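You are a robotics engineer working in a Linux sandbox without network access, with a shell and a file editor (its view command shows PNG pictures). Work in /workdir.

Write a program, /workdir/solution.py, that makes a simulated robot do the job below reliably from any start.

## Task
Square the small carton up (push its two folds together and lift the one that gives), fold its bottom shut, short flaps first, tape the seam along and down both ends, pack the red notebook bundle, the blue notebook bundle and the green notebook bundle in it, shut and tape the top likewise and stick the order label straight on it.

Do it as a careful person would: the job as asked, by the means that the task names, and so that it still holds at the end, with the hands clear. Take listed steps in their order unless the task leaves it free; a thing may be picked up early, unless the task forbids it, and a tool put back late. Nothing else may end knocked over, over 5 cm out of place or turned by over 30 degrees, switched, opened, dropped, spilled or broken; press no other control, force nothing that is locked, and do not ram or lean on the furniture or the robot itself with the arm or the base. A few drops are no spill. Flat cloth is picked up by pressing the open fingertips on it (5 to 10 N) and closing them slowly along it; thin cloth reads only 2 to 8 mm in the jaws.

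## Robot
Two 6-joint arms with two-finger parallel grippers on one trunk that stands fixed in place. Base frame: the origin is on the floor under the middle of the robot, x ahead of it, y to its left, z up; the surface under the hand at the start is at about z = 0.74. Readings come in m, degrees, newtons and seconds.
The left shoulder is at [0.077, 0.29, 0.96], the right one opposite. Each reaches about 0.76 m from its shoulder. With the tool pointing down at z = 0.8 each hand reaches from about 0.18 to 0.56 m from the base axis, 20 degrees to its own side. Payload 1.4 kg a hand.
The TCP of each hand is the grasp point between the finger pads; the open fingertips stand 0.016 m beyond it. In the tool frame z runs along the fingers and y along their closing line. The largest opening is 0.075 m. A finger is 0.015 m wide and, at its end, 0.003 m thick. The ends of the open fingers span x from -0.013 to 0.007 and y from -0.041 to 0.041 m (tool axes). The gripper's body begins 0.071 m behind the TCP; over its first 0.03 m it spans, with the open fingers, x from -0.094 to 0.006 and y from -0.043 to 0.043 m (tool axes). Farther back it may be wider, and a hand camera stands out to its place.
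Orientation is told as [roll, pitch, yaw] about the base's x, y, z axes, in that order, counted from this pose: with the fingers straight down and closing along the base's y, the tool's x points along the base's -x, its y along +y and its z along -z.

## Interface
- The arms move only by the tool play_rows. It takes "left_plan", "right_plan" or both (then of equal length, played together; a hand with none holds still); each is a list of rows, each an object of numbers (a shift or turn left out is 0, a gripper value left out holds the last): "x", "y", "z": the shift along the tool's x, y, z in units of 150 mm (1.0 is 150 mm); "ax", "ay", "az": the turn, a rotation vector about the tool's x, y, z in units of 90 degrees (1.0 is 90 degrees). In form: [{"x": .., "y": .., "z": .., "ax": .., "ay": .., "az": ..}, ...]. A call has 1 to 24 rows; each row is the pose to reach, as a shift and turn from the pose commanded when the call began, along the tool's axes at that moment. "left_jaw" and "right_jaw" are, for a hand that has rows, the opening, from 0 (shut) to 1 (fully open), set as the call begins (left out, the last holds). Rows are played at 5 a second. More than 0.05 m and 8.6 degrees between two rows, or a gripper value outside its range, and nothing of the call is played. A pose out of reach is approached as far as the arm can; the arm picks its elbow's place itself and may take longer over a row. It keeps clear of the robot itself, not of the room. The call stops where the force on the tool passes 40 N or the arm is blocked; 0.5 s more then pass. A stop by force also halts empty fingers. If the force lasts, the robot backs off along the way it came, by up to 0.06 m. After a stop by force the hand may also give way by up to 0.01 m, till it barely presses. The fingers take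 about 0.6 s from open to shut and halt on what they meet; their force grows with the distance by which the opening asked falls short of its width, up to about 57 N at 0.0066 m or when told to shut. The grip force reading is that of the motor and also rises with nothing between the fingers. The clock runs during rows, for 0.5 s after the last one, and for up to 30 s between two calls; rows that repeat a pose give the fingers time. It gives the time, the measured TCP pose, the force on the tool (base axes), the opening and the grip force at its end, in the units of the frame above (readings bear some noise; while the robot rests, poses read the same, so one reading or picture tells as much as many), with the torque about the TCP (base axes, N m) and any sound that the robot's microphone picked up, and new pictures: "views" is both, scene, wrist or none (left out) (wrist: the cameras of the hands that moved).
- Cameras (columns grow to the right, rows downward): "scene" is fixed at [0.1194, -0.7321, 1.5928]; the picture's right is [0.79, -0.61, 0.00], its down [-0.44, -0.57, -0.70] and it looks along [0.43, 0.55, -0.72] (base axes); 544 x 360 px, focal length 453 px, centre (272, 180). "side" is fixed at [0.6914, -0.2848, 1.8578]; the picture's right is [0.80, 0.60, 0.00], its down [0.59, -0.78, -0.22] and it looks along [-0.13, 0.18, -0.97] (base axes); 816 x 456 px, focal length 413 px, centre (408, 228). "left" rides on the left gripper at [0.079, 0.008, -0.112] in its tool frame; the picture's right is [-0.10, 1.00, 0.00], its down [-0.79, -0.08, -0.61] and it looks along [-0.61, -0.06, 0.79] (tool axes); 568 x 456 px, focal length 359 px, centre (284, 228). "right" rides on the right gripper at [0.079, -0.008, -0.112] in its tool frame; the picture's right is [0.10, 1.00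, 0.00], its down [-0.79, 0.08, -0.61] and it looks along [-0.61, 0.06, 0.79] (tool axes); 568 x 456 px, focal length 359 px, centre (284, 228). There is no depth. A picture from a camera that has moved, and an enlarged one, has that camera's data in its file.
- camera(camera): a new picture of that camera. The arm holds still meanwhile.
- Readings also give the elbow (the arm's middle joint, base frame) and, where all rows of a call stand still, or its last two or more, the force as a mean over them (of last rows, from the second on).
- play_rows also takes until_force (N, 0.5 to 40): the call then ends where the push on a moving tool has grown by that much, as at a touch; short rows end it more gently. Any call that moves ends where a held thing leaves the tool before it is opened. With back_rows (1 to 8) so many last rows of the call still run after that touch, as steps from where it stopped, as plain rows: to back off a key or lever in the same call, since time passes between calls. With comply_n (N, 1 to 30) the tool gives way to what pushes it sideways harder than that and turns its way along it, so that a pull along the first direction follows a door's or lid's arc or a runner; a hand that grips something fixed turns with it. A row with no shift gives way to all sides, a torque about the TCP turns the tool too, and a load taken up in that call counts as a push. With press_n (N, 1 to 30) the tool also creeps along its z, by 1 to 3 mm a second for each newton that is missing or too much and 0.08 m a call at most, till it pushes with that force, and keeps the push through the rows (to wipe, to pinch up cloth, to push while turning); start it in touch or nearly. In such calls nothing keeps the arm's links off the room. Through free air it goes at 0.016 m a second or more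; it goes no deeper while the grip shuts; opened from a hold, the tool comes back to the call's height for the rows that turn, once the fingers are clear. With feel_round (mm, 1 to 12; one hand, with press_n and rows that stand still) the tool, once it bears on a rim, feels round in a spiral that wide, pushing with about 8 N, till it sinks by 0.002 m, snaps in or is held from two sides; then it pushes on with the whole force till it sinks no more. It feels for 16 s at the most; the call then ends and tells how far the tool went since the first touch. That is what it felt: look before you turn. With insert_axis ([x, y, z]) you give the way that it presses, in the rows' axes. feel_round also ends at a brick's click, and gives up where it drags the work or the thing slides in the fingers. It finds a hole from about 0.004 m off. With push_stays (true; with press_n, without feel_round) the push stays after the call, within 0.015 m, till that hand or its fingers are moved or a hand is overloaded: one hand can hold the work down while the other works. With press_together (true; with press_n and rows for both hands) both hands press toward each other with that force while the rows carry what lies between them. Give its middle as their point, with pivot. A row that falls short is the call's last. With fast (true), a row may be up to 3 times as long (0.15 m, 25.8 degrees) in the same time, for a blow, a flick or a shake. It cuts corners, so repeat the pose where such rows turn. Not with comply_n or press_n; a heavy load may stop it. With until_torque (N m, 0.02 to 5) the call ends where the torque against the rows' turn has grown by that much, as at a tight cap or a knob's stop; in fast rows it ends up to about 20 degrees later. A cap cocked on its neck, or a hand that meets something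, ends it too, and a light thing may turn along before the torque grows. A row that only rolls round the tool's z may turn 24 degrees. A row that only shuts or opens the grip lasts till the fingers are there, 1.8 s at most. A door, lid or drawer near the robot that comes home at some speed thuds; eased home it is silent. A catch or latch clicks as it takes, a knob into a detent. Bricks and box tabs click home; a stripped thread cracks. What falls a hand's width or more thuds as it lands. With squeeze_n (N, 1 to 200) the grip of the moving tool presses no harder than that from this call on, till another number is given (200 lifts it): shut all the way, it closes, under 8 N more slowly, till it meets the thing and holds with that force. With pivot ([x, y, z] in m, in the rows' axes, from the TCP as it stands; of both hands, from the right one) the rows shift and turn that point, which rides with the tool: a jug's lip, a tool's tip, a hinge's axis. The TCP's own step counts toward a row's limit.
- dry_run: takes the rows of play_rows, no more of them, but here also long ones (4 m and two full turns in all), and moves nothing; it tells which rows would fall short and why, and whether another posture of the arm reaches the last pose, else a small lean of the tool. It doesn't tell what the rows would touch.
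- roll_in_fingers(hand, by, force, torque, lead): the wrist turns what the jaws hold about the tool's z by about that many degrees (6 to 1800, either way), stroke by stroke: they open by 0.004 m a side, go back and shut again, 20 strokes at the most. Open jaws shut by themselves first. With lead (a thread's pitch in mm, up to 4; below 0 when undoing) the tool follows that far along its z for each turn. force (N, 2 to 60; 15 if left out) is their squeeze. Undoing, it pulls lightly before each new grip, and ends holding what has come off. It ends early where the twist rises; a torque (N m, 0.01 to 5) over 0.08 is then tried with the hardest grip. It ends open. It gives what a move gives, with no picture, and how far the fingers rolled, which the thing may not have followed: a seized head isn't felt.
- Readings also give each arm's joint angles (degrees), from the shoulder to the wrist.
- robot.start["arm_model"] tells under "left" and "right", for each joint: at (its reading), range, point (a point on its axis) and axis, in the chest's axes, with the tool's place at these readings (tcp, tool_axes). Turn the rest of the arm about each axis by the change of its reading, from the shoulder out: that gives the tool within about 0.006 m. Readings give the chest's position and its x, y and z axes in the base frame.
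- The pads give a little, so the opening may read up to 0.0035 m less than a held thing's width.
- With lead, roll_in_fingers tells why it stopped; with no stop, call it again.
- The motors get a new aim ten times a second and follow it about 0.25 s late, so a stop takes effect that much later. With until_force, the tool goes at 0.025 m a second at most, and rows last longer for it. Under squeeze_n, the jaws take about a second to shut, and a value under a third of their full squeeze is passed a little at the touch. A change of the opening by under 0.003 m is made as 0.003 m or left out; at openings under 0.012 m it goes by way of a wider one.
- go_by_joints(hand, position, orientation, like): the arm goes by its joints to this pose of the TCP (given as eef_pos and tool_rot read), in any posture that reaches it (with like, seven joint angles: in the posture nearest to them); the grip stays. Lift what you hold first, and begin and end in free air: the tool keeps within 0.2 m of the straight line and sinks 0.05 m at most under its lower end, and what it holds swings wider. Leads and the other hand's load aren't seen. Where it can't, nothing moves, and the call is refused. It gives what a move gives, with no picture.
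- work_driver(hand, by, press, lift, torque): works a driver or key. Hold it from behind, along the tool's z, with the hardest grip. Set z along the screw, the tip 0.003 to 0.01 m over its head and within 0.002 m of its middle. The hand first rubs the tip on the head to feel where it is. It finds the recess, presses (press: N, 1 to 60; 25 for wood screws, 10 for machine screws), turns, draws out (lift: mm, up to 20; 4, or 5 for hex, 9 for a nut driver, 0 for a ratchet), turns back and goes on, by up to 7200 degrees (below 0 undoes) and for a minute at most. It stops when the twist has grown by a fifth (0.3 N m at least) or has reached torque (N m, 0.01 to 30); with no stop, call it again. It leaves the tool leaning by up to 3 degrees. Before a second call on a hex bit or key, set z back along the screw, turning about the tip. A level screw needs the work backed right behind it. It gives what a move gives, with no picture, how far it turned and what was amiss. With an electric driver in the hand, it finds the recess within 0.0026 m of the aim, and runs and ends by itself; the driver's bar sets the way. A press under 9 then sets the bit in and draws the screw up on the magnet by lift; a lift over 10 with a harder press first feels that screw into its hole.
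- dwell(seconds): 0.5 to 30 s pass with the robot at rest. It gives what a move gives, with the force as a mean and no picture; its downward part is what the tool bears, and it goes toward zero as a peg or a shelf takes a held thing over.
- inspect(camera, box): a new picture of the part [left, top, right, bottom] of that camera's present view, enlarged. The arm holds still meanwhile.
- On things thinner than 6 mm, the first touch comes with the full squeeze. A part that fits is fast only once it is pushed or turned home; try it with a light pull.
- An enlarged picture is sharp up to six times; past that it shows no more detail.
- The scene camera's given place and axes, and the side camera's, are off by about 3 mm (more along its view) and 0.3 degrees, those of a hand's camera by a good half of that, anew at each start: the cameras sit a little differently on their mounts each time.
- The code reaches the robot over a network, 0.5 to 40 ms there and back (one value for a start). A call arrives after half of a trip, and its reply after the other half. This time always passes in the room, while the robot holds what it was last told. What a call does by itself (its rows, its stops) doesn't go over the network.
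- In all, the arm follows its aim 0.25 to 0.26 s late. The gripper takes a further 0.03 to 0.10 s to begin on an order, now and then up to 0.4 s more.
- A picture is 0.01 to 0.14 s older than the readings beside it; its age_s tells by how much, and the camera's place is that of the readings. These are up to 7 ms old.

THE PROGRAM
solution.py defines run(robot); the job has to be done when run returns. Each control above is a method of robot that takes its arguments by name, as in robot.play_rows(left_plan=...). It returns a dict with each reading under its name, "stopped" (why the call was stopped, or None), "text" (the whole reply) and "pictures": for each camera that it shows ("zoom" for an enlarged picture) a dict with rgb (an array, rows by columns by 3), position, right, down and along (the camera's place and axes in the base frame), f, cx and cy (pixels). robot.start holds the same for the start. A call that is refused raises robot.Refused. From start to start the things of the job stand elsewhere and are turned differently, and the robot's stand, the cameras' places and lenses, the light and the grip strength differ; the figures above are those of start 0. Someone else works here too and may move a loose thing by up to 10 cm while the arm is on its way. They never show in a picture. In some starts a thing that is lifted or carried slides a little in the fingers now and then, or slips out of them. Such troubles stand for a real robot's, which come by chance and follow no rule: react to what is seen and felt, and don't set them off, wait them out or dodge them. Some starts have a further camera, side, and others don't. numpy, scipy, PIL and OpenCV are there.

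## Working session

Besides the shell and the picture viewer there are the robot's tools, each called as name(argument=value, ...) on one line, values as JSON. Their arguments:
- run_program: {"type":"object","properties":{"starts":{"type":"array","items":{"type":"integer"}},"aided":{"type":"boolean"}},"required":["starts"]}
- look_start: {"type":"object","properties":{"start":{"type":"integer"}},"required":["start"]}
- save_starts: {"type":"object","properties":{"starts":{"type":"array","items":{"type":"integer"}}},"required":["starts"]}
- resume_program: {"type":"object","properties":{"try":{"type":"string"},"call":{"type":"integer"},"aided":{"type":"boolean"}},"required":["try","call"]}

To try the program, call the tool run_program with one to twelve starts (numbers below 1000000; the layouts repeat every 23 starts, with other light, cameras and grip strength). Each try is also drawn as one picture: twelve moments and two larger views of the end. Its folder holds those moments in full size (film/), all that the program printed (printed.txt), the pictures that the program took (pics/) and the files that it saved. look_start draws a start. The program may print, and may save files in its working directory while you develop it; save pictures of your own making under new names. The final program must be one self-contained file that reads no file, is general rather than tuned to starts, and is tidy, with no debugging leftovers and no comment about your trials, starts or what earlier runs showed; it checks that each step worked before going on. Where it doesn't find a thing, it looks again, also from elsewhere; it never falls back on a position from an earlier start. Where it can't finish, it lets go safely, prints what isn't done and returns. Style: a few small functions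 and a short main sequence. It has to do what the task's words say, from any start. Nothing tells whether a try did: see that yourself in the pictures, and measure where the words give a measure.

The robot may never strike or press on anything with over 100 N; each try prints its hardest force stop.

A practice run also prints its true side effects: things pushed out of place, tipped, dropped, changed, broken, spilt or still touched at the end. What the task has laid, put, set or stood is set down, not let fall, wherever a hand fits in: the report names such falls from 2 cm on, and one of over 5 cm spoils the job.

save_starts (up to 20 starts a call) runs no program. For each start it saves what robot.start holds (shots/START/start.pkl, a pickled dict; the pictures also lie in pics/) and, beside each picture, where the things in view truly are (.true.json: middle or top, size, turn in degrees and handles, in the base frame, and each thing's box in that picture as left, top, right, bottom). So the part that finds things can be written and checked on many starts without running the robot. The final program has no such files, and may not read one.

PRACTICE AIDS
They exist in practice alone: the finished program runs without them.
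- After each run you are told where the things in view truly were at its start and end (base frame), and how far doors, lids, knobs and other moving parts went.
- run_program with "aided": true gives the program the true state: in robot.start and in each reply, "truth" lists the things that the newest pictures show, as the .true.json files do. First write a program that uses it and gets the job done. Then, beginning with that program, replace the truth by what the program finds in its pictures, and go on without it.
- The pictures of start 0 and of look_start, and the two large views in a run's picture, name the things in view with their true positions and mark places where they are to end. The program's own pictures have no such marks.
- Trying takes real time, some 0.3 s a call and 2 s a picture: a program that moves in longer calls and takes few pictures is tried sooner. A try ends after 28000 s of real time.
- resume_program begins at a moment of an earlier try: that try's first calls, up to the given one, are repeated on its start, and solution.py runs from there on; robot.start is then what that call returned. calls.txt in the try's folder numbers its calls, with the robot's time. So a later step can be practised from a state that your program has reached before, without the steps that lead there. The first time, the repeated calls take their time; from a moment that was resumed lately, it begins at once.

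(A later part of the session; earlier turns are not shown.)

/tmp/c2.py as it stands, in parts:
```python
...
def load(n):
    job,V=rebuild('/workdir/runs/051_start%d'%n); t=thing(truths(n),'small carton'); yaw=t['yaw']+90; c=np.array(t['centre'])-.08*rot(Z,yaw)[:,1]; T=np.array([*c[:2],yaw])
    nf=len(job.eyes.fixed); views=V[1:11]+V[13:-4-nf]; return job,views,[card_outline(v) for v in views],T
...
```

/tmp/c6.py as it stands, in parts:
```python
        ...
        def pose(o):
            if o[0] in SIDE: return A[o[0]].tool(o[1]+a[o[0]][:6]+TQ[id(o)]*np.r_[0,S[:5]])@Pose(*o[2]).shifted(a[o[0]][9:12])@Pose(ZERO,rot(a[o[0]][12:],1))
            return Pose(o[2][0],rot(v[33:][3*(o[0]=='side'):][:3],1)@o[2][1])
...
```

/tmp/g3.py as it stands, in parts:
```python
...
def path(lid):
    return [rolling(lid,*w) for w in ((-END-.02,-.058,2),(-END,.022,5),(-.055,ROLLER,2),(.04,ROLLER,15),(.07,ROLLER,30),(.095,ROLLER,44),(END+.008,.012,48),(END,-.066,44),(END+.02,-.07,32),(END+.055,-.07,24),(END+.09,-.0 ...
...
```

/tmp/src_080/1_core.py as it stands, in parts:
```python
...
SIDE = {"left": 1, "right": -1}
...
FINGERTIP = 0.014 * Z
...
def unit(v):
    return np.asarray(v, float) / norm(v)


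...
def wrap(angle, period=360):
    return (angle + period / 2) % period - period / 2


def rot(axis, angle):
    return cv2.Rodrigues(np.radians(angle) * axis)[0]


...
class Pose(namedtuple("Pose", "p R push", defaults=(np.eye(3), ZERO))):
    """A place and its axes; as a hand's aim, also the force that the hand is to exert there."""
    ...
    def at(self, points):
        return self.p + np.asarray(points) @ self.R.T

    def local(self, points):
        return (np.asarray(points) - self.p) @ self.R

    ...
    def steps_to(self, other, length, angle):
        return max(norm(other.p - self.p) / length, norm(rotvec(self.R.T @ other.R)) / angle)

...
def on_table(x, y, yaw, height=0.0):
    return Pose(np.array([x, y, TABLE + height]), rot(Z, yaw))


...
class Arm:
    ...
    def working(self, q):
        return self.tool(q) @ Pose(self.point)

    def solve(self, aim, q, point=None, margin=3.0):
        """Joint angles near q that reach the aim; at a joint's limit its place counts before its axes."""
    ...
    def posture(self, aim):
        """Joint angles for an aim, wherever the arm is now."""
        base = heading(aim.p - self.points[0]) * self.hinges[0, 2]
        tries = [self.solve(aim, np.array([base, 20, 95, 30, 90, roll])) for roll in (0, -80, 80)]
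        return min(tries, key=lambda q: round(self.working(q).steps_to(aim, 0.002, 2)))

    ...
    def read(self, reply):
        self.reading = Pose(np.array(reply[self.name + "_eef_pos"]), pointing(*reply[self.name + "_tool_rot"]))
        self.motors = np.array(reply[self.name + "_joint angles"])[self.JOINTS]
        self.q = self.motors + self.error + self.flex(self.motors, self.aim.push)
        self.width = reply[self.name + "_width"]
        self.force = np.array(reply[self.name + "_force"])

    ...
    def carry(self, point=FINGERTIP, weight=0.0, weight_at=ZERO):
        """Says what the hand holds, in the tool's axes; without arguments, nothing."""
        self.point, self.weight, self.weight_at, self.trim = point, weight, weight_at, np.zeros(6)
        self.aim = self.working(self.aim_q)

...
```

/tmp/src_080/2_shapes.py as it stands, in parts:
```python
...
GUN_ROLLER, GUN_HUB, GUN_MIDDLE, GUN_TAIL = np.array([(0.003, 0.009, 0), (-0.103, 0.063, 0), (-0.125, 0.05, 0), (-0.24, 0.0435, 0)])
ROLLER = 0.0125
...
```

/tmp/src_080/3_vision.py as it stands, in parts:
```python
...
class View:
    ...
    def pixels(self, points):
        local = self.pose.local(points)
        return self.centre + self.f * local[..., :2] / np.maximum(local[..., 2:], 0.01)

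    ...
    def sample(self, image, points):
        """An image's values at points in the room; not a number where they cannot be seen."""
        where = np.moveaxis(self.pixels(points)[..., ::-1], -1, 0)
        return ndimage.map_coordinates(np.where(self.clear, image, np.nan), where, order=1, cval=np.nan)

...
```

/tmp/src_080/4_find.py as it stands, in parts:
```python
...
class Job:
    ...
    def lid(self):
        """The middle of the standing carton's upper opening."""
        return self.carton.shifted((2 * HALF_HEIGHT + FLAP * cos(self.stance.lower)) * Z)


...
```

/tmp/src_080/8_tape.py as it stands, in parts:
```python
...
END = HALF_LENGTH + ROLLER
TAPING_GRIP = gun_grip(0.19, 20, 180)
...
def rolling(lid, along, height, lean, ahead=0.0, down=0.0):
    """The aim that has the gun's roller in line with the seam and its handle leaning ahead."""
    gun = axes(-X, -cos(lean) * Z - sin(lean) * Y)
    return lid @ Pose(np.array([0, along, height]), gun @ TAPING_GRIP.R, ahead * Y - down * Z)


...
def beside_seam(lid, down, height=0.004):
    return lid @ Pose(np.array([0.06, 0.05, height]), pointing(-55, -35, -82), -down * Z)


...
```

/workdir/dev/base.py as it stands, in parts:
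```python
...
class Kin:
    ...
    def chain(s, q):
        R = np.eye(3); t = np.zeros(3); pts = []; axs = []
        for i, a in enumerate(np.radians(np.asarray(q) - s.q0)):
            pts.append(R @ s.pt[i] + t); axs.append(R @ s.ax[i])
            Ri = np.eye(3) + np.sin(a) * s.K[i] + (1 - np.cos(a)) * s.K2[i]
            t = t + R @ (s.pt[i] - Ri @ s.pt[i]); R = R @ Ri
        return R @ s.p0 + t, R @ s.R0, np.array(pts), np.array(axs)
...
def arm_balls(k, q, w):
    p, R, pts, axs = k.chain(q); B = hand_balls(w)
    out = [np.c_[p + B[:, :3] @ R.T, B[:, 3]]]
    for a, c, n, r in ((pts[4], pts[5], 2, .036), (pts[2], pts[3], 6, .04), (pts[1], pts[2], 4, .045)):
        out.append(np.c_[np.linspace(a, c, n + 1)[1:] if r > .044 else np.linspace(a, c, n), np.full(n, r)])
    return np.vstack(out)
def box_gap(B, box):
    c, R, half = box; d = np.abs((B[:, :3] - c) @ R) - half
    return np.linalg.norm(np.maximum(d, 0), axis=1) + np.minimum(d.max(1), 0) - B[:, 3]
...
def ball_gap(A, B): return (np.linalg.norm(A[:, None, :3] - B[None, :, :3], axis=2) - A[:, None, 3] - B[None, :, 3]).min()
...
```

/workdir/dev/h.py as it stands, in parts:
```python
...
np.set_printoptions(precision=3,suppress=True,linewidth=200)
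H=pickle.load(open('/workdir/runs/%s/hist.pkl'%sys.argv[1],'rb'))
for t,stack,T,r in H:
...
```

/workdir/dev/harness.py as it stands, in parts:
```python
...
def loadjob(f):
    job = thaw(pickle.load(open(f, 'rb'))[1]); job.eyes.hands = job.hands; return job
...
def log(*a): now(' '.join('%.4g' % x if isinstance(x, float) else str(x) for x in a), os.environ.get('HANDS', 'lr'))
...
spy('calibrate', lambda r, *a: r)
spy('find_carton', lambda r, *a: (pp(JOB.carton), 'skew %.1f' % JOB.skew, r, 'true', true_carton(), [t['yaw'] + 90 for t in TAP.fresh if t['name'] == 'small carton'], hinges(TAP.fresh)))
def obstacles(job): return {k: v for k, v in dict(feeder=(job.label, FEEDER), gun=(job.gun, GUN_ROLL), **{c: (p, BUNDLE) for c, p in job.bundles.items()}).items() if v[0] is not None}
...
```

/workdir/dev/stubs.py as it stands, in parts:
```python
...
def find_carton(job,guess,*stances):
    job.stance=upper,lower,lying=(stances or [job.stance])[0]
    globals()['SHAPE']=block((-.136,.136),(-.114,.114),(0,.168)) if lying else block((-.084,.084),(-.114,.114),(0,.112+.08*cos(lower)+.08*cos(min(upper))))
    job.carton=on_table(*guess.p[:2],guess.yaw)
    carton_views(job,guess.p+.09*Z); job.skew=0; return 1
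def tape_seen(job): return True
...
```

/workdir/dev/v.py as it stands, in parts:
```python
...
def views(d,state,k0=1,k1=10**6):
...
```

resume_program(try="080_start118", call=218, aided=true)

```text
start 118: the program ran to its end; ended at 406 s after 48 calls; force stops 0; side effects: order carton back bottom is still touched; order carton front bottom is still touched; tape gun is still touched; picture: runs/081_start118/film.png
truly, at the start (base frame, m): small carton middle [0.455, -0.178, 0.742], turned -93.0 degrees; notebook bundle middle [0.375, 0.051, 0.786], turned -70.0 degrees; small carton inside top [0.406, -0.175, 0.823], turned -93.0 degrees; notebook bundle middle [0.306, 0.208, 0.786], turned 155.0 degrees; notebook bundle middle [0.445, 0.23, 0.786], turned -161.0 degrees; order label middle [0.584, 0.155, 0.815], turned -55.0 degrees; small carton left bottom flap middle [0.365, -0.143, 0.748], turned to 0.0 degrees (shut 90.0, open 0.0); small carton front bottom flap middle [0.359, -0.173, 0.742], turned to 0.0 degrees (shut 90.0, open 0.0); small carton left wall middle [0.457, -0.147, 0.748], turned to 2.0 degrees (shut 90.0, open 0.0); small carton back bottom flap middle [0.352, -0.333, 0.751], turned to 0.0 degrees (shut 90.0, open 0.0); small carton right bottom flap middle [0.355, -0.363, 0.745], turned to -0.0 degrees (shut 90.0, open 0.0); small carton back wall middle [0.448, -0.337, 0.751], turned to 178.0 degrees (shut 90.0, open 0.0); small carton left top flap middle [0.549, -0.152, 0.748], turned to 0.0 degrees (shut 90.0, open 0.0); small carton front top flap middle [0.552, -0.182, 0.742], turned to 0.0 degrees (shut 90.0, open 0.0); small carton right wall middle [0.447, -0.368, 0.745], turned to 2.0 degrees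 (shut 90.0, open 0.0); label feeder middle [0.605, 0.17, 0.777], turned -55.0 degrees
truly, at the end (base frame, m): small carton middle [0.426, -0.196, 0.876], turned -34.0 degrees; notebook bundle middle [0.329, 0.35, 0.786], turned -90.0 degrees; small carton inside top [0.472, -0.128, 0.926], turned -34.0 degrees; notebook bundle middle [0.306, 0.208, 0.786], turned 155.0 degrees; notebook bundle middle [0.445, 0.23, 0.786], turned -161.0 degrees; order label middle [0.584, 0.155, 0.815], turned -55.0 degrees; small carton left bottom flap middle [0.415, -0.091, 0.928], turned to 90.0 degrees (shut 90.0, open 0.0); small carton front bottom flap middle [0.449, -0.162, 0.932], turned to 90.3 degrees (shut 90.0, open 0.0); small carton back bottom flap middle [0.501, -0.098, 0.932], turned to 90.3 degrees (shut 90.0, open 0.0); red tape gun middle [0.588, -0.23, 1.056], turned -43.0 degrees; small carton left wall middle [0.383, -0.067, 0.876], turned to 87.6 degrees (shut 90.0, open 0.0); small carton right bottom flap middle [0.535, -0.169, 0.928], turned to 90.0 degrees (shut 90.0, open 0.0); small carton back wall middle [0.524, -0.064, 0.876], turned to 92.4 degrees (shut 90.0, open 0.0); small carton right wall middle [0.568, -0.193, 0.876], turned to 87.6 degrees (shut 90.0, open 0.0); small carton left top flap middle [0.383, -0.067, 0.784], turned to 0.0 degrees (shut 90.0, open 0.0); small carton front top flap middle [0.427, -0.195, 0.78], turned to 2.2 degrees (shut 90.0, open 0.0)
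truly, parts that move: small carton left bottom flap turns from 90 (shut) to 0 (open) degrees: 0 at the start, -0.3 to 115 on the way, 90 at the end; small carton front bottom flap turns from 90 (shut) to 0 (open) degrees: 0 at the start, 0 to 90.3 on the way, 90.3 at the end; small carton left wall turns from 90 (shut) to 0 (open) degrees: 2 at the start, 2 to 135 on the way, 87.6 at the end; small carton back bottom flap turns from 90 (shut) to 0 (open) degrees: 0 at the start, 0 to 90.3 on the way, 90.3 at the end; small carton right bottom flap turns from 90 (shut) to 0 (open) degrees: -0 at the start, -0.1 to 114.1 on the way, 90 at the end; small carton back wall turns from 90 (shut) to 0 (open) degrees: 178 at the start, 45 to 178 on the way, 92.4 at the end; small carton left top flap turns from 90 (shut) to 0 (open) degrees: 0 at the start, 0 to 0 on the way, 0 at the end; small carton front top flap turns from 90 (shut) to 0 (open) degrees: 0 at the start, -0.2 to 5 on the way, 2.2 at the end
FAILED Failed('x') ['tape_bottom', 'tape', 'tape_first_end'] 1843
```

```bash
cd /workdir && sed -n '/^trim0/,$p' runs/081_start118/log.txt | sed -E 's/ ?[kflr][bt]f=-?[0-9]+//g; s/ lw=..//' | cut -c1-200
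```

```text
trim0 [0. 0. 0. 0. 0. 0.]
trim [-0.644  0.903 -0.281 -0.662  0.349 -1.516] [ -3.829  36.657  59.898  29.134  36.31  -31.947]
settled aim [  -0. -146.  -58.] read [   0. -144.  -57.] true [   5. -143.  -52.] n [-1.   -0.   -0.06] lean 3 c [ -1.  -2. -58.] 
wall aim [  -0. -126.  -58.] read [   6. -129.  -61.] true [   8. -128.  -58.] n [-1.   -0.01 -0.08] lean 3 c [ -1.  -2. -58.] 
wall aim [  -0. -126.  -35.] read [   5. -128.  -37.] true [   6. -127.  -33.] n [-1.   -0.01 -0.06] lean 3 c [ -1.  -2. -58.] rip
wall aim [  -0. -126.  -12.] read [   5. -129.  -15.] true [   6. -127.  -11.] n [-1.   -0.01 -0.06] lean 3 c [ -1.  -2. -58.] rip
top aim [  -0. -126.   -8.] read [   1. -129.   -7.] true [   5. -130.   -3.] n [-1.   -0.01 -0.06] lean 4 c [ -1.  -2. -58.] 
    [ -2.829  34.45   52.295  37.542  36.999 -31.239] [ 0.049 -0.344  0.766 -0.209  0.121  0.391] [ 0.719  0.364 -3.   ]
 [ 0.475 -0.13   0.876] (56.0, 90) l [ 0.446 -0.111  0.947] e[-4. -0.  7.] F[-5.  6. 15.] r [ 0.582 -0.199  0.927] e[ 3. -1.  1.] F[ 0.  1. -3.]
top aim [  -0. -126.   22.] read [  -3. -133.   16.] true [  -1. -134.   21.] n [-1.   -0.01 -0.06] lean 6 c [ -1.  -2. -58.] 
    [ -2.329  33.847  47.593  42.253  38.386 -33.209] [ 0.539 -0.986  0.429 -0.212  0.434  1.122] [-3.025  5.558 -9.7  ]
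 [ 0.475 -0.13   0.876] (56.0, 90) l [ 0.446 -0.111  0.947] e[-4. -0.  7.] F[-4.  5. 15.] r [ 0.583 -0.204  0.95 ] e[ 4. -6. -6.] F[ -6.   1. -10.]
top aim [  -0. -105.   22.] read [  -1. -113.   17.] true [   1. -114.   22.] n [-1.   -0.01 -0.06] lean 10 c [ -1.  -2. -58.] 
    [  0.271  23.837  63.501  33.477  41.449 -33.175] [ 0.534 -0.961  0.323  0.309  0.446  1.011] [  4.466 -10.377   1.8  ]
 [ 0.475 -0.13   0.876] (56.0, 90) l [ 0.446 -0.111  0.947] e[-4. -0.  7.] F[-4.  5. 16.] r [ 0.568 -0.192  0.951] e[ 7. -5. -5.] F[11. -2.  2.]
top aim [   0. -100.   12.] read [ -23. -122.  -24.] true [ -23. -127.  -22.] n [-1.    0.06  0.03] lean 10 c [ -1.  -2. -58.] rip
    [  0.471  23.399  70.393  30.7    46.917 -34.427] [ 0.719 -2.361 -1.684 -0.182 -4.688  2.557] [-1.774 -0.231 -5.1  ]
 [ 0.475 -0.13   0.876] (56.0, 90) l [ 0.446 -0.11   0.946] e[-4.  1.  6.] F[-4.  4. 16.] r [ 0.563 -0.215  0.91 ] e[  5. -31. -36.] F[-1. -2. -5.]
top aim [  0. -60.  12.] read [ -22. -123.  -25.] true [ -23. -125.  -25.] n [-1.    0.06  0.02] lean 10 c [ -1.  -2. -58.] 
    [  0.453  22.394  72.571  28.693  46.866 -34.474] [ 1.487 -3.104 -1.527  2.322 -5.782  7.689] [-1.789 -7.72  -3.5  ]
 [ 0.475 -0.13   0.876] (56.0, 90) l [ 0.446 -0.11   0.946] e[-4.  1.  6.] F[-4.  4. 16.] r [ 0.564 -0.215  0.909] e[ 40. -54. -38.] F[ 5. -6. -4.]
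FAILED Failed('x') ['tape_bottom', 'tape', 'tape_first_end'] 1843
```

```bash
cd /workdir && for s in 117 119 122; do echo "## $s"; sed -n '/^== 9/,/^== 10/p' runs/080_start$s/log.txt | grep -E "^(wall|top|far|edge|cut|tape)|NOTE" | sed -E 's/ ?[kflr][bt]f=-?[0-9]+//g; s/ lw=..//; s/ n \[.*\] lean/ lean/; s/  +/ /g' | cut -c1-150; done; echo; sed -n '/^== 5/,/^== 6/p' runs/080_start117/log.txt | grep -E "^(wall|top|far|edge|cut|tape)|NOTE" | sed -E 's/ ?[kflr][bt]f=-?[0-9]+//g; s/ lw=..//; s/ n \[.*\] lean/ lean/; s/  +/ /g' | cut -c1-150
```

```text
## 117
 NOTE 834 heard rip, snap, rip None
wall aim [ -0. -126. -58.] read [ 4. -127. -58.] true [ 20. -124. -53.] lean 3 c [ 3. -0. -57.] snaprip, snap, rip
wall aim [ -0. -126. -35.] read [ 2. -127. -39.] true [ 18. -125. -35.] lean 4 c [ 3. -0. -57.] 
wall aim [ -0. -126. -12.] read [ 2. -126. -17.] true [ 18. -124. -12.] lean 3 c [ 3. -0. -57.] 
 NOTE 841 heard snap, rip, rip None
top aim [ -0. -60. 12.] read [ 1. -48. 13.] true [ 11. -44. 15.] lean 1 c [ 3. -0. -57.] snap, rip, rip
far aim [ 0. 98. 12.] read [ 5. 92. 15.] true [15. 92. 15.] lean 41 c [ 3. -0. -57.] rip, rip
edge aim [ 0. 132. -25.] read [ 3. 128. -22.] true [ 15. 129. -21.] lean 47 c [ 3. -0. -57.] rip
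wall aim [ -0. 126. -26.] read [ 4. 124. -23.] true [ 16. 128. -22.] lean 44 c [ 3. -0. -57.] 
 NOTE 857 heard snap None
wall aim [ -0. 126. -46.] read [ 9. 126. -42.] true [ 21. 129. -41.] lean 43 c [ 3. 2. -57.] snap
wall aim [ -0. 126. -66.] read [ 10. 127. -60.] true [ 23. 130. -59.] lean 43 c [ 3. 2. -57.] 
cut aim [ 30. 216. -70.] read [ 24. 206. -74.] true [ 34. 203. -79.] lean 17 c [ 3. 2. -57.] 
tape [0.21 0.227 0.225 0.247 0.132 0.013] [ 0.418 -0.24 0.797] (12.0, 90) l [ 0.32 -0.056 1.078] e[-1. -1. -0.] F[-3. 5. -4.] r [ 0.308 -0.452 1.074] 
 NOTE 1000 heard rip, snap, rip, snap, rip None
wall aim [ 0. -126. -58.] read [ 7. -128. -58.] true [ 8. -125. -50.] lean 3 c [ 3. -0. -57.] rip, snap, rip, snap, rip
wall aim [ 0. -126. -35.] read [ 7. -128. -40.] true [ 9. -126. -33.] lean 3 c [ 3. -0. -57.] rip
wall aim [ 0. -126. -12.] read [ 7. -128. -16.] true [ 8. -125. -8.] lean 3 c [ 3. -0. -57.] rip
top aim [ 0. -60. 12.] read [ -1. -43. 7.] true [ -1. -40. 15.] lean -0 c [ 3. -0. -57.] rip, rip
far aim [ 0. 98. 12.] read [-0. 93. 11.] true [-3. 97. 14.] lean 41 c [ 3. -0. -57.] rip, rip, rip
edge aim [ -0. 132. -25.] read [ 0. 124. -21.] true [ -1. 125. -16.] lean 49 c [ 3. -0. -57.] 
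wall aim [ 0. 126. -26.] read [ 2. 122. -24.] true [ 0. 127. -20.] lean 45 c [ 3. -0. -57.] rip
wall aim [ 0. 126. -46.] read [ 9. 126. -40.] true [ 6. 129. -36.] lean 45 c [ 3. 3. -57.] 
 NOTE 1024 heard rip, snap, rip None
wall aim [ 0. 126. -66.] read [ 9. 126. -62.] true [ 8. 130. -58.] lean 44 c [ 3. 3. -57.] rip, snap, rip
cut aim [ 30. 216. -70.] read [ 24. 207. -75.] true [ 21. 208. -71.] lean 17 c [ 3. 3. -57.] 
 NOTE 1033 heard snap None
tape [0.225 0.226 0.229 0.238 0.127 0.339] snap [ 0.415 -0.239 0.797] (12.0, 90) l [ 0.32 -0.058 1.079] e[-1. -3. -0.] F[-1. 3. -1.] r [ 0.309 -0.451 
## 119
wall aim [ -0. -126. -58.] read [ 5. -122. -60.] true [ 18. -122. -50.] lean 2 c [ 1. 2. -57.] 
wall aim [ -0. -126. -35.] read [ 4. -126. -38.] true [ 18. -127. -29.] lean 3 c [ 1. -2. -57.] 
wall aim [ -0. -126. -12.] read [ 4. -126. -16.] true [ 18. -125. -7.] lean 3 c [ 1. -2. -57.] 
top aim [ -0. -60. 12.] read [ -3. -40. 7.] true [ 9. -39. 15.] lean -0 c [ 1. -2. -57.] rip, rip
far aim [ 0. 98. 12.] read [ 1. 95. 8.] true [16. 98. 14.] lean 41 c [ 1. -2. -57.] rip, rip, rip
edge aim [ -0. 132. -25.] read [ 0. 125. -21.] true [ 15. 129. -14.] lean 49 c [ 1. -2. -57.] rip
wall aim [ -0. 126. -26.] read [ 2. 121. -21.] true [ 16. 127. -15.] lean 45 c [ 1. -2. -57.] 
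wall aim [ -0. 126. -46.] read [ 8. 125. -40.] true [ 23. 130. -32.] lean 45 c [ 1. 3. -57.] 
wall aim [ -0. 126. -66.] read [ 9. 127. -61.] true [ 23. 132. -54.] lean 44 c [ 1. 4. -57.] 
 NOTE 834 heard snap None
cut aim [ 30. 216. -70.] read [ 26. 208. -71.] true [ 40. 210. -65.] lean 17 c [ 1. 4. -57.] snap
tape [0.327 0.328 0.339 0.346 0.316 0.071] [ 0.412 -0.246 0.797] (13.0, 90) l [ 0.322 -0.055 1.08 ] e[0. 0. 1.] F[-5. 5. -6.] r [ 0.307 -0.451 1.076] 
 NOTE 969 heard rip, snap, rip None
wall aim [ 0. -126. -58.] read [ 7. -123. -58.] true [ 9. -124. -52.] lean 3 c [ 1. 2. -57.] rip, snap, rip
wall aim [ 0. -126. -35.] read [ 5. -126. -39.] true [ 8. -126. -32.] lean 3 c [ 1. -1. -57.] rip
wall aim [ 0. -126. -12.] read [ 5. -127. -17.] true [ 8. -125. -11.] lean 2 c [ 1. -1. -57.] rip
top aim [ -0. -60. 12.] read [ -1. -45. 9.] true [ 0. -43. 15.] lean -0 c [ 1. -1. -57.] rip, rip
far aim [-0. 98. 12.] read [-3. 95. 10.] true [-1. 96. 13.] lean 41 c [ 1. -1. -57.] rip, rip, rip
edge aim [ -0. 132. -25.] read [ -1. 125. -22.] true [ 3. 126. -18.] lean 49 c [ 1. -1. -57.] 
wall aim [ 0. 126. -26.] read [ -0. 123. -24.] true [ 4. 125. -19.] lean 46 c [ 1. -1. -57.] rip
wall aim [ 0. 126. -46.] read [ 8. 126. -43.] true [ 10. 129. -39.] lean 45 c [ 1. 2. -57.] rip
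 NOTE 992 heard snap, rip None
wall aim [ 0. 126. -66.] read [ 8. 126. -63.] true [ 11. 129. -58.] lean 45 c [ 1. 2. -57.] snap, rip
cut aim [ 30. 216. -70.] read [ 23. 207. -73.] true [ 25. 208. -69.] lean 17 c [ 1. 2. -57.] 
 NOTE 1001 heard snap None
tape [0.321 0.331 0.329 0.349 0.31 0.341] snap [ 0.411 -0.242 0.797] (13.0, 90) l [ 0.321 -0.054 1.081] e[-0. 1. 2.] F[-4. 5. -5.] r [ 0.307 -0.451 1.
## 122
 NOTE 951 heard rip, snap, rip None
wall aim [ -0. -126. -58.] read [ 5. -123. -54.] true [ -3. -128. -49.] lean 3 c [ -1. -3. -57.] snaprip, snap, rip
wall aim [ -0. -126. -35.] read [ 6. -126. -37.] true [ -1. -130. -31.] lean 3 c [ -1. -6. -57.] rip
wall aim [ -0. -126. -12.] read [ 7. -126. -13.] true [ -1. -131. -8.] lean 3 c [ -1. -6. -57.] 
top aim [ -0. -60. 12.] read [ -1. -42. 9.] true [ -9. -45. 15.] lean 1 c [ -1. -6. -57.] rip, rip
far aim [ 0. 98. 12.] read [ 2. 98. 10.] true [-4. 97. 13.] lean 41 c [ -1. -6. -57.] rip, rip, rip
edge aim [ -0. 132. -25.] read [ -0. 125. -20.] true [ -5. 127. -16.] lean 49 c [ -1. -6. -57.] 
wall aim [ -0. 126. -26.] read [ -1. 121. -22.] true [ -3. 122. -17.] lean 46 c [ -1. -6. -57.] rip
wall aim [ -0. 126. -46.] read [ 8. 127. -41.] true [ 5. 127. -35.] lean 45 c [ -1. -1. -57.] 
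wall aim [ -0. 126. -66.] read [ 8. 126. -62.] true [ 6. 127. -55.] lean 45 c [ -1. -1. -57.] rip
cut aim [ 30. 216. -70.] read [ 28. 210. -70.] true [ 23. 210. -66.] lean 17 c [ -1. -1. -57.] 
 NOTE 984 heard snap None
tape [0.272 0.283 0.277 0.285 0.256 0.299] snap [ 0.419 -0.245 0.797] (12.0, 90) l [ 0.32 -0.055 1.08 ] e[-2. 0. 1.] F[-4. 5. -4.] r [ 0.305 -0.453 1.

wall aim [ -0. -126. -58.] read [ 6. -130. -60.] true [ 9. -127. -52.] lean 3 c [ 1. -1. -58.] rip
wall aim [ -0. -126. -35.] read [ 5. -129. -39.] true [ 8. -127. -30.] lean 3 c [ 1. -1. -58.] rip
wall aim [ -0. -126. -12.] read [ 5. -131. -12.] true [ 8. -127. -5.] lean 4 c [ 1. -1. -58.] 
top aim [ 0. -60. 12.] read [ 3. -47. 8.] true [ 3. -41. 14.] lean 0 c [ 1. -1. -58.] rip, rip
far aim [-0. 98. 12.] read [ 3. 95. 11.] true [ 0. 99. 13.] lean 41 c [ 1. -1. -58.] rip, rip, rip
edge aim [ 0. 132. -25.] read [ 1. 125. -21.] true [ -0. 127. -16.] lean 49 c [ 1. -1. -58.] 
wall aim [ 0. 126. -26.] read [ 1. 113. -19.] true [ -2. 117. -15.] lean 46 c [ 7. -11. -58.] rip
wall aim [ 0. 126. -46.] read [ 11. 125. -39.] true [ 8. 129. -34.] lean 45 c [ 7. 2. -58.] rip
wall aim [ 0. 126. -66.] read [ 11. 126. -59.] true [ 10. 130. -54.] lean 45 c [ 7. 3. -58.] rip
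cut aim [ 30. 216. -70.] read [ 28. 207. -73.] true [ 26. 211. -70.] lean 17 c [ 7. 3. -58.] 
 NOTE 446 heard snap None
tape [0.305 0.268 0.248 0.27 0.357 0.167] snap [ 0.374 -0.16 0.876] (3.0, 90) l [0.309 0.031 1.075] e[-2. -1. -1.] F[-4. 3. -4.] r [ 0.295 -0.358 1.07
```

```bash
cd /workdir; ls runs/080_start119/pics | wc -l; cat dev/v.py | head -40
```

```text
306
"""views of a run as the program had them: views(dir, state, first call, last call)"""
import sys; sys.path.insert(0,'/workdir/dev')
from lib import *
from reb import pic
def views(d,state,k0=1,k1=10**6):
    d='/workdir/runs/'+d; job=loadjob(d+'/state_%s.pkl'%state if '/' not in state else state); H=pickle.load(open(d+'/hist.pkl','rb')); out=[]
    num=lambda f:int(f.split('/')[-1].split('_')[0]); F=[f for f in sorted(glob.glob(d+'/pics/*.png'),key=num) if num(f)]
    tm=dict(zip(map(num,F[::-1]),[float(l.split()[1]) for l in open(d+'/calls.txt') if l[0].isdigit() and ('camera' in l or 'inspect' in l)][::-1]))
    for f in F:
        k,name=f.split('/')[-1][:-4].split('_'); k=int(k)
        if not k0<=k<=k1: continue
        p=pic(f)
        if name=='zoom': name=min(job.eyes.fixed,key=lambda c:norm(np.subtract(job.eyes.fixed[c]['position'],p['position'])))
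        h=[h for h in H if h[0]<=tm[k]+.05 and 'left_width' in h[3]][-1]
        for a in SIDE: job.hands[a].aim=job.hands[a].aim.pushing(ZERO); job.hands[a].read(h[3])
        v=job.eyes.view(name,p); v.rgb=p['rgb']; v.k=k; v.t=tm[k]; v.stack=h[1]; v.T={}
        for g in H:
            if g[0]<=tm[k]+.05: v.T.update({t['name']:t for t in g[2]})
        out.append(v)
    return job,out
def over(v,parts,col=(0,255,0),im=None):
    im=v.rgb.copy() if im is None else im
    for p in parts: cv2.polylines(im,[cv2.convexHull(np.int32(v.pixels(p)))],True,col)
    return im
def tgun(t):
    def mk(x,R): return Pose(np.array(t['centre'])+x[:3],rot(x[3:],57.3)@R)@Pose(-np.array([-.137,.06,0]))
    def res(x,R):
        P=mk(x,R); a=P.R[:,0]; h=abs(P.R[2])@[.307,.125,.058]
        return np.r_[x[:3]*1e3,(P.at([-.23,.0435,0])-t['handles'][0])*1e3,np.degrees(np.arccos(np.clip(P.R[2,2],-1,1)))-t['tilt'],57*(a[1]*cos(t['yaw'])-a[0]*sin(t['yaw'])),(h-np.ptp(t['foot_top_z']))*500 if 'foot_top_z' in t else 0,1e3*min(0,P.at(GUN_ROLL)[:,2].min()-.737)]
    S=[(least_squares(res,np.r_[0,0,0,.01,.01,.01],args=(R,),x_scale=[.001]*3+[.1]*3),R) for R in [rot(Z,t['yaw'])@rot(Y,np.degrees(np.arcsin(unit(np.subtract(t['handles'][0],t['centre']))[2])))@rot(X,a*np.clip(t['tilt'],3,177)) for a in (1,-1)]]
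    s,R=min(S,key=lambda s:s[0].cost); return mk(s.x,R)
```

```bash
cd /workdir && cat > dev/tv.py <<'E'
"""tv.py out run:state ... : the views of each tape check, unwarped (end, top, end)"""
import sys; sys.path.insert(0,'/workdir/dev')
from v import *
def carton_of(T):
    for a,b in (('small carton left wall','small carton right wall'),('small carton','small carton back wall')):
        if a in T and b in T: return (np.array(T[a]['centre'])+T[b]['centre'])/2
def strip(vs):
    c=carton_of(vs[-1].T); yaw=wrap(vs[-1].T['small carton']['yaw']+90,180); lid=Pose(c+.058*Z,rot(Z,yaw)); out=[]
    x=np.arange(-.07,.07,.0007)[:,None,None]
    for n,P in ((-Y,x*X-.115*Y+np.arange(-.115,0,.0007)[:,None]*Z),(Z,x*X+np.arange(-.115,.115,.0007)[:,None]*Y),(Y,x*X+.115*Y+np.arange(0,-.115,-.0007)[:,None]*Z)):
        W=lid.at(P); m=W.mean((0,1))
        v=max(vs,key=lambda v:np.isfinite(v.sample(v.light,W[::9,::9])).mean()**3*(unit(v.pose.p-m)@lid.R@n)*(1.5 if v.camera in SIDE else 1))
        px=np.float32(v.pixels(W)); out+=[cv2.remap(v.rgb,px[...,0],px[...,1],cv2.INTER_LINEAR),np.zeros((len(x),2,3),np.uint8)]
    return np.hstack(out)
rows=[]
for r in sys.argv[2:]:
    H=pickle.load(open('runs/%s/hist.pkl'%r,'rb')); L=open('runs/%s/log.txt'%r).read().split('\n')
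    ts=[float(re.search(r'(\d+)s',[m for m in L[:i] if 'find_carton' in m][-1])[1]) for i,l in enumerate(L) if l.startswith('tape [')]
    job,V=views(r,'end')
    for t in ts:
        im=strip([v for v in V if t-7<v.t<t+.7 and 'carton_views' in v.stack]); cv2.putText(im,'%s %d'%(r,t),(5,15),0,.5,(0,0,255)); rows.append(im)
if len(rows)%2: rows.append(0*rows[0])
cv2.imwrite(sys.argv[1],np.vstack([np.hstack(rows[i:i+2]) for i in range(0,len(rows),2)])[...,::-1])
E
python3 dev/tv.py /tmp/t.png 080_start117 080_start119 080_start121 080_start122
```

```text
(no output)
```

View /tmp/t.png

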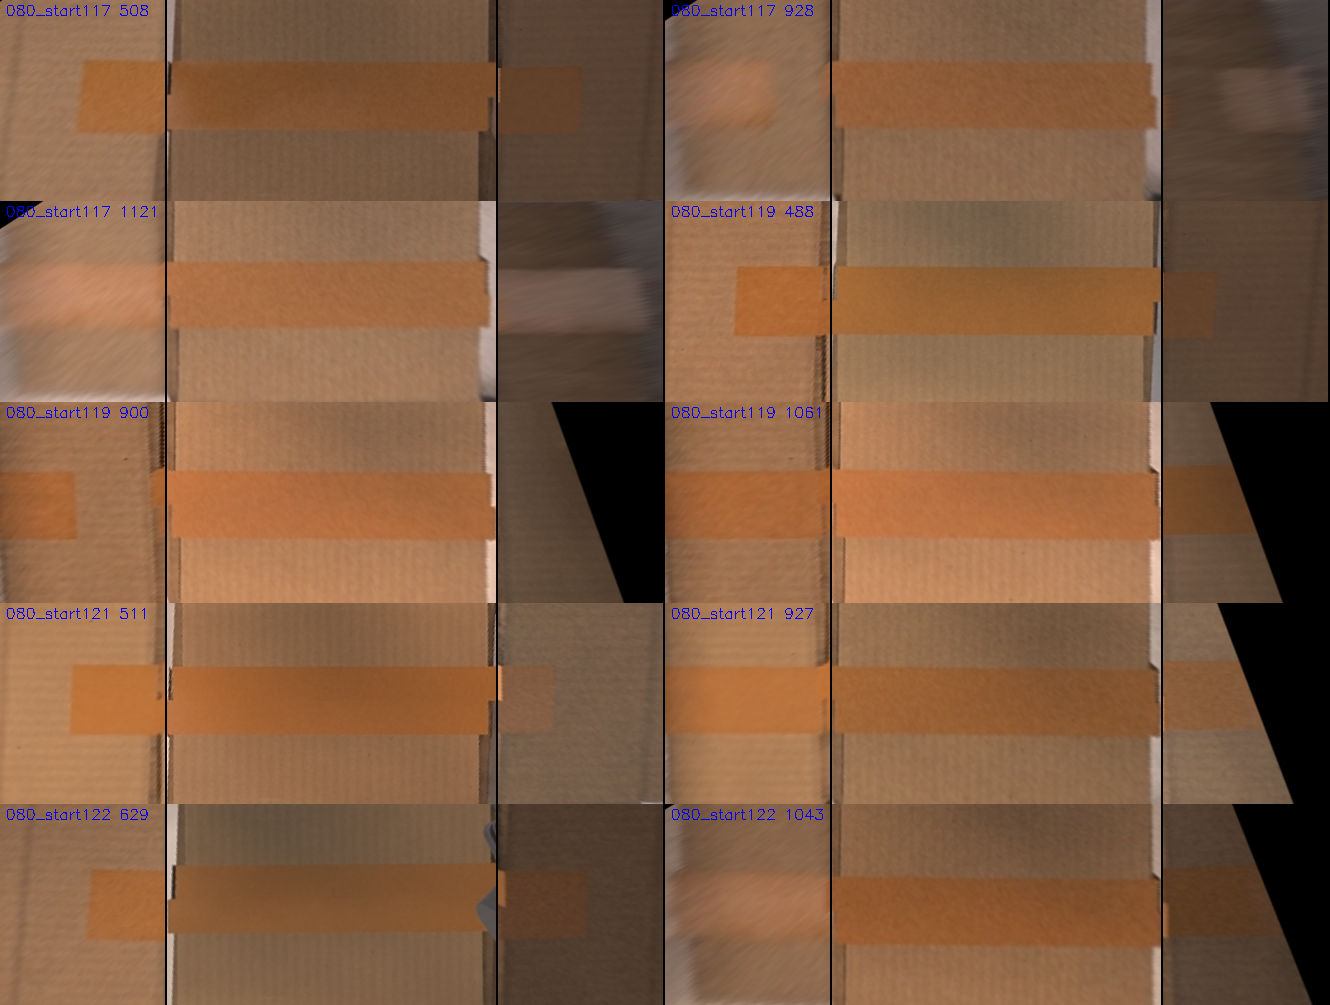

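```bash
cd /workdir && cat dev/ed.py dev/fake2.py | head -120; for s in 119 122 123; do sed -n '/^== 5/,/^== 6/p' runs/080_start$s/log.txt | grep -E "^(wall|edge)" | tail -4 | sed -E 's/ ?[kflr][bt]f=-?[0-9]+//g; s/ lw=..//; s/  +/ /g' | cut -c1-150; done
```

```text
def sub(f,a,b):
    import glob; f=glob.glob('/workdir/src/%s_*.py'%f)[0] if str(f).isdigit() else '/workdir/'+f
    s=open(f).read(); assert s.count(a)==1,(f,a,s.count(a)); open(f,'w').write(s.replace(a,b))
def put(text):
    """replaces top-level functions/classes of the same name"""
    import glob,re
    for blk in re.split(r'\n\n\n(?=def |class )',text.strip('\n')):
        name=re.match(r'(?:def|class) (\w+)',blk).group(1); hit=0
        for f in glob.glob('/workdir/src/*.py'):
            s=open(f).read(); m=re.search(r'^(?:def|class) %s\b.*?(?=\n\n\n|\n?\Z)'%name,s,re.S|re.M)
            if m: open(f,'w').write(s[:m.start()]+blk+s[m.end():]); hit=1; last=(f,blk)
        if not hit:
            s=open(last[0]).read(); open(last[0],'w').write(s.replace(last[1],last[1]+'\n\n\n'+blk)); last=(last[0],blk)
def drop(*names):
    import glob,re
    for f in glob.glob('/workdir/src/*.py'):
        s=open(f).read()
        for name in names: s=re.sub(r'\n\n\n(?:def|class) %s\b.*?(?=\n\n\n|\n?\Z)'%name,'',s,flags=re.S)
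        open(f,'w').write(s)
"""kinematic stand-in for the dev solution.py: fake2.py start..."""
import sys,os,io,contextlib,traceback; sys.path.insert(0,'/workdir/dev')
import lib, numpy as np
S={'__name__':'sol'}; exec(compile(open('/workdir/solution.py').read(),'/workdir/solution.py','exec'),S)
globals().update({k:v for k,v in S.items() if k!='__name__'})
import base
def edges(parts): return np.vstack([((p[:,None]*t+p[None]*(1-t)).reshape(-1,3)) for p in parts for t in (0,.25,.5)])
class Fake:
    class Refused(Exception): pass
    def __init__(s,n):
        s.n=n; s.start=lib.start(n); s.start['truth']=lib.truths(n); s.a={h:Arm(h,s.start) for h in SIDE}; s.q={h:s.a[h].q for h in SIDE}; s.c={h:s.a[h].reading for h in SIDE}; s.w={h:.075 for h in SIDE}; s.t=0; s.warn={}
        if RESUME:
            j=loadjob(RESUME); s.q={h:j.hands[h].told_q for h in SIDE}; s.c={h:j.hands[h].told for h in SIDE}; s.w={h:j.hands[h].width for h in SIDE}; s.a={h:j.hands[h] for h in SIDE}
        s.shown=dict(s.q)
    def note(s,kind,v,extra=''):
        k=(kind,'>'.join(f.name for f in traceback.extract_stack() if 'solution' in f.filename and f.name not in ('run','body','go','play','both','<genexpr>','call','<listcomp>','swing','steps','despite_slips','carry_over','grip','settle')))
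        ln=[f.lineno for f in traceback.extract_stack() if 'solution' in f.filename and f.name==k[1].split('>')[-1]]
        if k not in s.warn or v>s.warn[k][0]: s.warn[k]=(v,ln,extra)
    def rep(s):
        r={k:v for k,v in s.start.items() if k!='arm_model'}; r['time']=s.t; r['stopped']=None; r['text']=''
        for h in SIDE:
            c=s.a[h].tool(s.shown[h]); r[h+'_eef_pos']=list(c.p); r[h+'_tool_rot']=list(base.to_rpy(c.R)); r[h+'_joint angles']=list(np.insert(s.shown[h],2,0)); r[h+'_width']=s.w[h]
        r['pictures']=dict(r['pictures'],zoom=r['pictures']['scene']); return r
    def play_rows(s,**kw):
        for h in SIDE:
            c0=s.c[h]
            if h+'_jaw' in kw: assert h+'_plan' in kw and 0<=kw[h+'_jaw']<=1; s.w[h]=kw[h+'_jaw']*0.075
            for w in kw.get(h+'_plan',[]):
                c=c0@Pose(np.array([w[k] for k in 'xyz'])*0.15,rot(np.array([w['a'+k] for k in 'xyz']),90)); assert c.steps_to(s.c[h],.05,8.6)<1,'row too long'; s.c[h]=c
        s.t+=.5+.2*len(kw.get('left_plan') or kw['right_plan']); return s.rep()
    def camera(s,**k): return s.rep()
    inspect=dwell=camera
play=Hands.play
def checked(self,orders,options):
    F=self.robot.r; job=S['JOB']
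    for rows in zip(*orders.values()):
        q={h:self[h].aim_q for h in SIDE}
        for arm,o in zip(orders,rows):
            q[arm.name]=o[1]; F.shown[arm.name]=o[1]-arm.error-arm.flex(o[1],o[0].push); a=norm(rotvec(arm.tool(o[1]).R.T@o[0].R))
            if a>4: F.note('relaxed '+arm.name,a,o[1].round())
            a=abs(o[1]-arm.error+arm.lead(o[1],o[0].push)-np.clip(o[1]-arm.error+arm.lead(o[1],o[0].push),*arm.limits.T)).max()
            if a>2: F.note('clipped '+arm.name,a,o[1].round())
        B={}
        for h in SIDE:
            k=type('K',(),{'chain':lambda _,q,a=self[h]:(lambda t,p,x:(t.p,t.R,p,x))(*a.chain(q))})(); w=options.get(h+'_jaw',F.w[h]/.075)*.075; B[h]=base.arm_balls(k,q[h],w)
            if self[h] in orders:
                g=base.box_gap(B[h],base.BODY).min()
                if g<.012: F.note('body '+h,-g*1e3)
                H=self[h].tool(q[h]).at(np.vstack([outline(p) for p in hand_parts(w)])); g=min(outside(H,block((0,.125),(y-.06,y+.06),(.89,1.0))).min() for y in (.3,-.3))
                if g<.015: F.note('armbase '+h,-g*1e3)
                g=(B[h][:,2]-B[h][:,3]).min()-.74
                if g<-.011: F.note('table '+h,-g*1e3)
                if (B[h][:,1]+B[h][:,3]).max()>.5: F.note('shelf',(B[h][:,1]+B[h][:,3]).max())
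                for nm,(P,C) in (S['obstacles'](job) if 'obstacles' in S else {}).items():
                    g=(outside(P.local(B[h][:,:3]),C)-B[h][:,3]).min()
                    if g<.004 and not (self[h].weight or {'pick','set_down'}&{f.name for f in traceback.extract_stack()}): F.note(nm+' '+h,-g*1e3)
        stack={f.name for f in traceback.extract_stack()}
        if norm(self.right.point)>.1:
            G=self.right.tool(q['right'])@Pose(FINGERTIP)@gun_grip(.19,20,180).inverse(); GB=np.c_[G.at(S['GUNB'][:,:3]),S['GUNB'][:,3]]
            g=base.ball_gap(GB,B['left'])
            if g<.015: F.note('gun left',-g*1e3)
            g=base.box_gap(GB,base.BODY).min()
            if g<.015: F.note('gun body',-g*1e3)
            g=G.at(np.vstack([GUN_ROLL,GUN_NOSE,GUN_HANDLE]))[:,2].min()-.74
            if g<.02: F.note('gun table',-g*1e3)
            if {'swing','bring_gun','lay_gun_down'}&stack: B['right']=np.vstack([B['right'],GB])
        if {'swing','bring_gun','lay_gun_down'}&stack and job.carton is not None and 'SHAPE' in S:
            for arm in orders:
                b=B[arm.name]; g=(outside(job.carton.local(b[:,:3]),S['SHAPE'])-b[:,3]).min()
                if g<.012: F.note('carton '+arm.name,-g*1e3)
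        g=base.ball_gap(B['left'],B['right'])
        if g<.012: F.note('arms',-g*1e3)
    return play(self,orders,options)
Hands.play=checked
if os.path.exists('/workdir/dev/stubs.py'): exec(open('/workdir/dev/stubs.py').read(),S)
for n in sys.argv[1:]:
    F=Fake(int(n)); out=io.StringIO()
    try:
        with contextlib.redirect_stdout(out): S['run'](F)
    except Exception as e: print('CRASH',repr(e),[(f.lineno,f.line[:80]) for f in traceback.extract_tb(e.__traceback__)][-3:])
    print('fake',n,'t=%.0f'%F.t,*[l for l in out.getvalue().split('\n') if os.environ.get('V') or 'FAILED' in l],sep='\n' if os.environ.get('V') else ' ')
    for k,v in F.warn.items(): print('   ',*k,'%.3g'%v[0],*v[1:])
edge aim [ -0. 132. -25.] read [ 1. 128. -27.] true [ 9. 129. -23.] n [-1. -0.05 -0.07] lean 48 c [ -0. 0. -58.] rip
wall aim [ -0. 126. -26.] read [ -4. 116. -26.] true [ 5. 116. -23.] n [-1. -0.04 -0.07] lean 46 c [ 7. -11. -58.] rip
wall aim [ -0. 126. -46.] read [ 4. 124. -45.] true [ 12. 126. -41.] n [-1. -0.05 -0.08] lean 45 c [ 7. -2. -58.] 
wall aim [ -0. 126. -66.] read [ 4. 125. -65.] true [ 13. 126. -61.] n [-1. -0.05 -0.08] lean 44 c [ 7. -1. -58.] 
edge aim [ -0. 132. -25.] read [ 4. 128. -23.] true [ -1. 129. -20.] n [-1. -0. -0.03] lean 48 c [ -0. -5. -58.] 
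wall aim [ -0. 126. -26.] read [ -3. 109. -22.] true [ -7. 110. -19.] n [-1. 0.03 -0.03] lean 47 c [ 7. -18. -58.] rip
wall aim [ -0. 126. -46.] read [ 4. 118. -42.] true [ 0. 118. -38.] n [-1. 0. -0.05] lean 46 c [ 12. -9. -58.] 
wall aim [ -0. 126. -66.] read [ 5. 126. -64.] true [ 2. 127. -60.] n [-1. -0.02 -0.05] lean 45 c [ 12. -1. -58.] rip
edge aim [ 0. 132. -25.] read [ 1. 127. -17.] true [ 5. 132. -11.] n [-1. 0. -0.03] lean 49 c [ 3. 4. -58.] 
wall aim [ -0. 126. -26.] read [ -1. 114. -15.] true [ 3. 119. -10.] n [-1. 0.01 -0.03] lean 47 c [ 8. -9. -58.] rip
wall aim [ -0. 126. -46.] read [ 8. 125. -35.] true [ 12. 131. -29.] n [-1. -0.02 -0.05] lean 45 c [ 8. 4. -58.] rip
wall aim [ -0. 126. -66.] read [ 10. 126. -54.] true [ 14. 132. -47.] n [-1. -0.02 -0.05] lean 45 c [ 8. 5. -58.] 
```

```bash
cd /workdir && cat > /tmp/k.py <<'E'
import sys; sys.path.insert(0,'/workdir/dev')
from lib import *
import base
job=loadjob('/workdir/runs/080_start121/state_turned0.pkl'); R,L=job.hands.right,job.hands.left
R.carry(FINGERTIP + TAPING_GRIP.local(GUN_ROLLER),4,FINGERTIP+TAPING_GRIP.local(GUN_MIDDLE))
def balls(a,q,w): return base.arm_balls(type('K',(),{'chain':lambda _,q,a=a:(lambda t,p,x:(t.p,t.R,p,x))(*a.chain(q))})(),q,w)
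for z in (.194,.114):
  for yaw in (47,52,57):
    lid=on_table(.47,-.125,yaw,z); ql=L.posture(beside_seam(lid,0))
    for lean in (44,52,58):
        q=np.array([0,24,63,33,41,-33.]); o=[]
        for aim in [rolling(lid,0.04,ROLLER,15),rolling(lid,.098,ROLLER,40),rolling(lid,END,-.026,lean),rolling(lid,END,-.066,lean)]:
            q=R.solve(aim,q); B=balls(R,q,.02); o.append('%s s%.0f arms %.0f body %.0f'%(q.round(),R.working(q).steps_to(aim,.001,1),1e3*base.ball_gap(B,balls(L,ql,0)),1e3*base.box_gap(B,base.BODY).min()))
        print(z,yaw,lean,*o[2:])
E
python3 /tmp/k.py
```

```text
0.194 47 44 [ 72.  -9. 127.  -9. 128. -34.] s0 arms 96 body 89 [ 72.  -6. 134. -20. 128. -34.] s0 arms 92 body 90
0.194 47 52 [ 77.  -4. 129. -18. 135. -41.] s0 arms 88 body 90 [ 77.   0. 135. -28. 135. -41.] s0 arms 84 body 79
0.194 47 58 [ 81.   1. 131. -25. 140. -47.] s0 arms 78 body 90 [ 81.   6. 136. -35. 140. -47.] s0 arms 78 body 66
0.194 52 44 [ 72. -16. 133.  -9. 123. -36.] s0 arms 118 body 87 [ 72. -13. 140. -20. 123. -36.] s0 arms 123 body 88
0.194 52 52 [ 78. -11. 136. -18. 131. -43.] s0 arms 114 body 89 [ 78.  -7. 142. -29. 131. -43.] s0 arms 117 body 78
0.194 52 58 [ 82.  -7. 138. -26. 136. -49.] s0 arms 108 body 90 [ 82.  -1. 143. -37. 136. -49.] s0 arms 116 body 65
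0.194 57 44 [ 71. -23. 137.  -8. 117. -38.] s0 arms 135 body 85 [ 71. -20. 145. -19. 117. -38.] s0 arms 146 body 86
0.194 57 52 [ 78. -19. 141. -17. 126. -45.] s0 arms 140 body 86 [ 78. -14. 148. -29. 126. -45.] s0 arms 148 body 78
0.194 57 58 [ 83. -15. 144. -26. 132. -50.] s0 arms 142 body 88 [ 83.  -8. 150. -38. 132. -50.] s0 arms 150 body 65
0.114 47 44 [ 72.  -1. 140. -30. 128. -34.] s0 arms 96 body 59 [ 72.   6. 144. -42. 128. -34.] s0 arms 105 body 29
0.114 47 52 [ 77.   7. 140. -39. 135. -41.] s0 arms 87 body 41 [ 77.  15. 143. -50. 135. -41.] s0 arms 101 body 12
0.114 47 58 [ 81.  13. 139. -46. 140. -47.] s0 arms 86 body 28 [ 81.  22. 141. -57. 140. -47.] s0 arms 98 body 0
0.114 52 44 [ 72.  -8. 146. -31. 123. -36.] s0 arms 128 body 58 [ 72.   0. 151. -44. 123. -36.] s0 arms 139 body 28
0.114 52 52 [ 78.   0. 147. -41. 131. -43.] s0 arms 122 body 40 [ 78.  10. 150. -54. 131. -43.] s0 arms 136 body 9
0.114 52 58 [ 82.   7. 147. -49. 136. -49.] s0 arms 120 body 26 [ 82.  18. 149. -62. 136. -49.] s0 arms 135 body -4
0.114 57 44 [ 71. -15. 152. -31. 117. -38.] s0 arms 144 body 57 [ 71.  -6. 157. -45. 117. -38.] s0 arms 146 body 27
0.114 57 52 [ 78.  -7. 154. -42. 126. -45.] s0 arms 152 body 40 [ 78.   4. 158. -57. 126. -45.] s0 arms 148 body 8
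0.114 57 58 [ 83.   1. 155. -52. 132. -50.] s0 arms 153 body 26 [ 83.  13. 157. -66. 132. -50.] s0 arms 150 body -5
```

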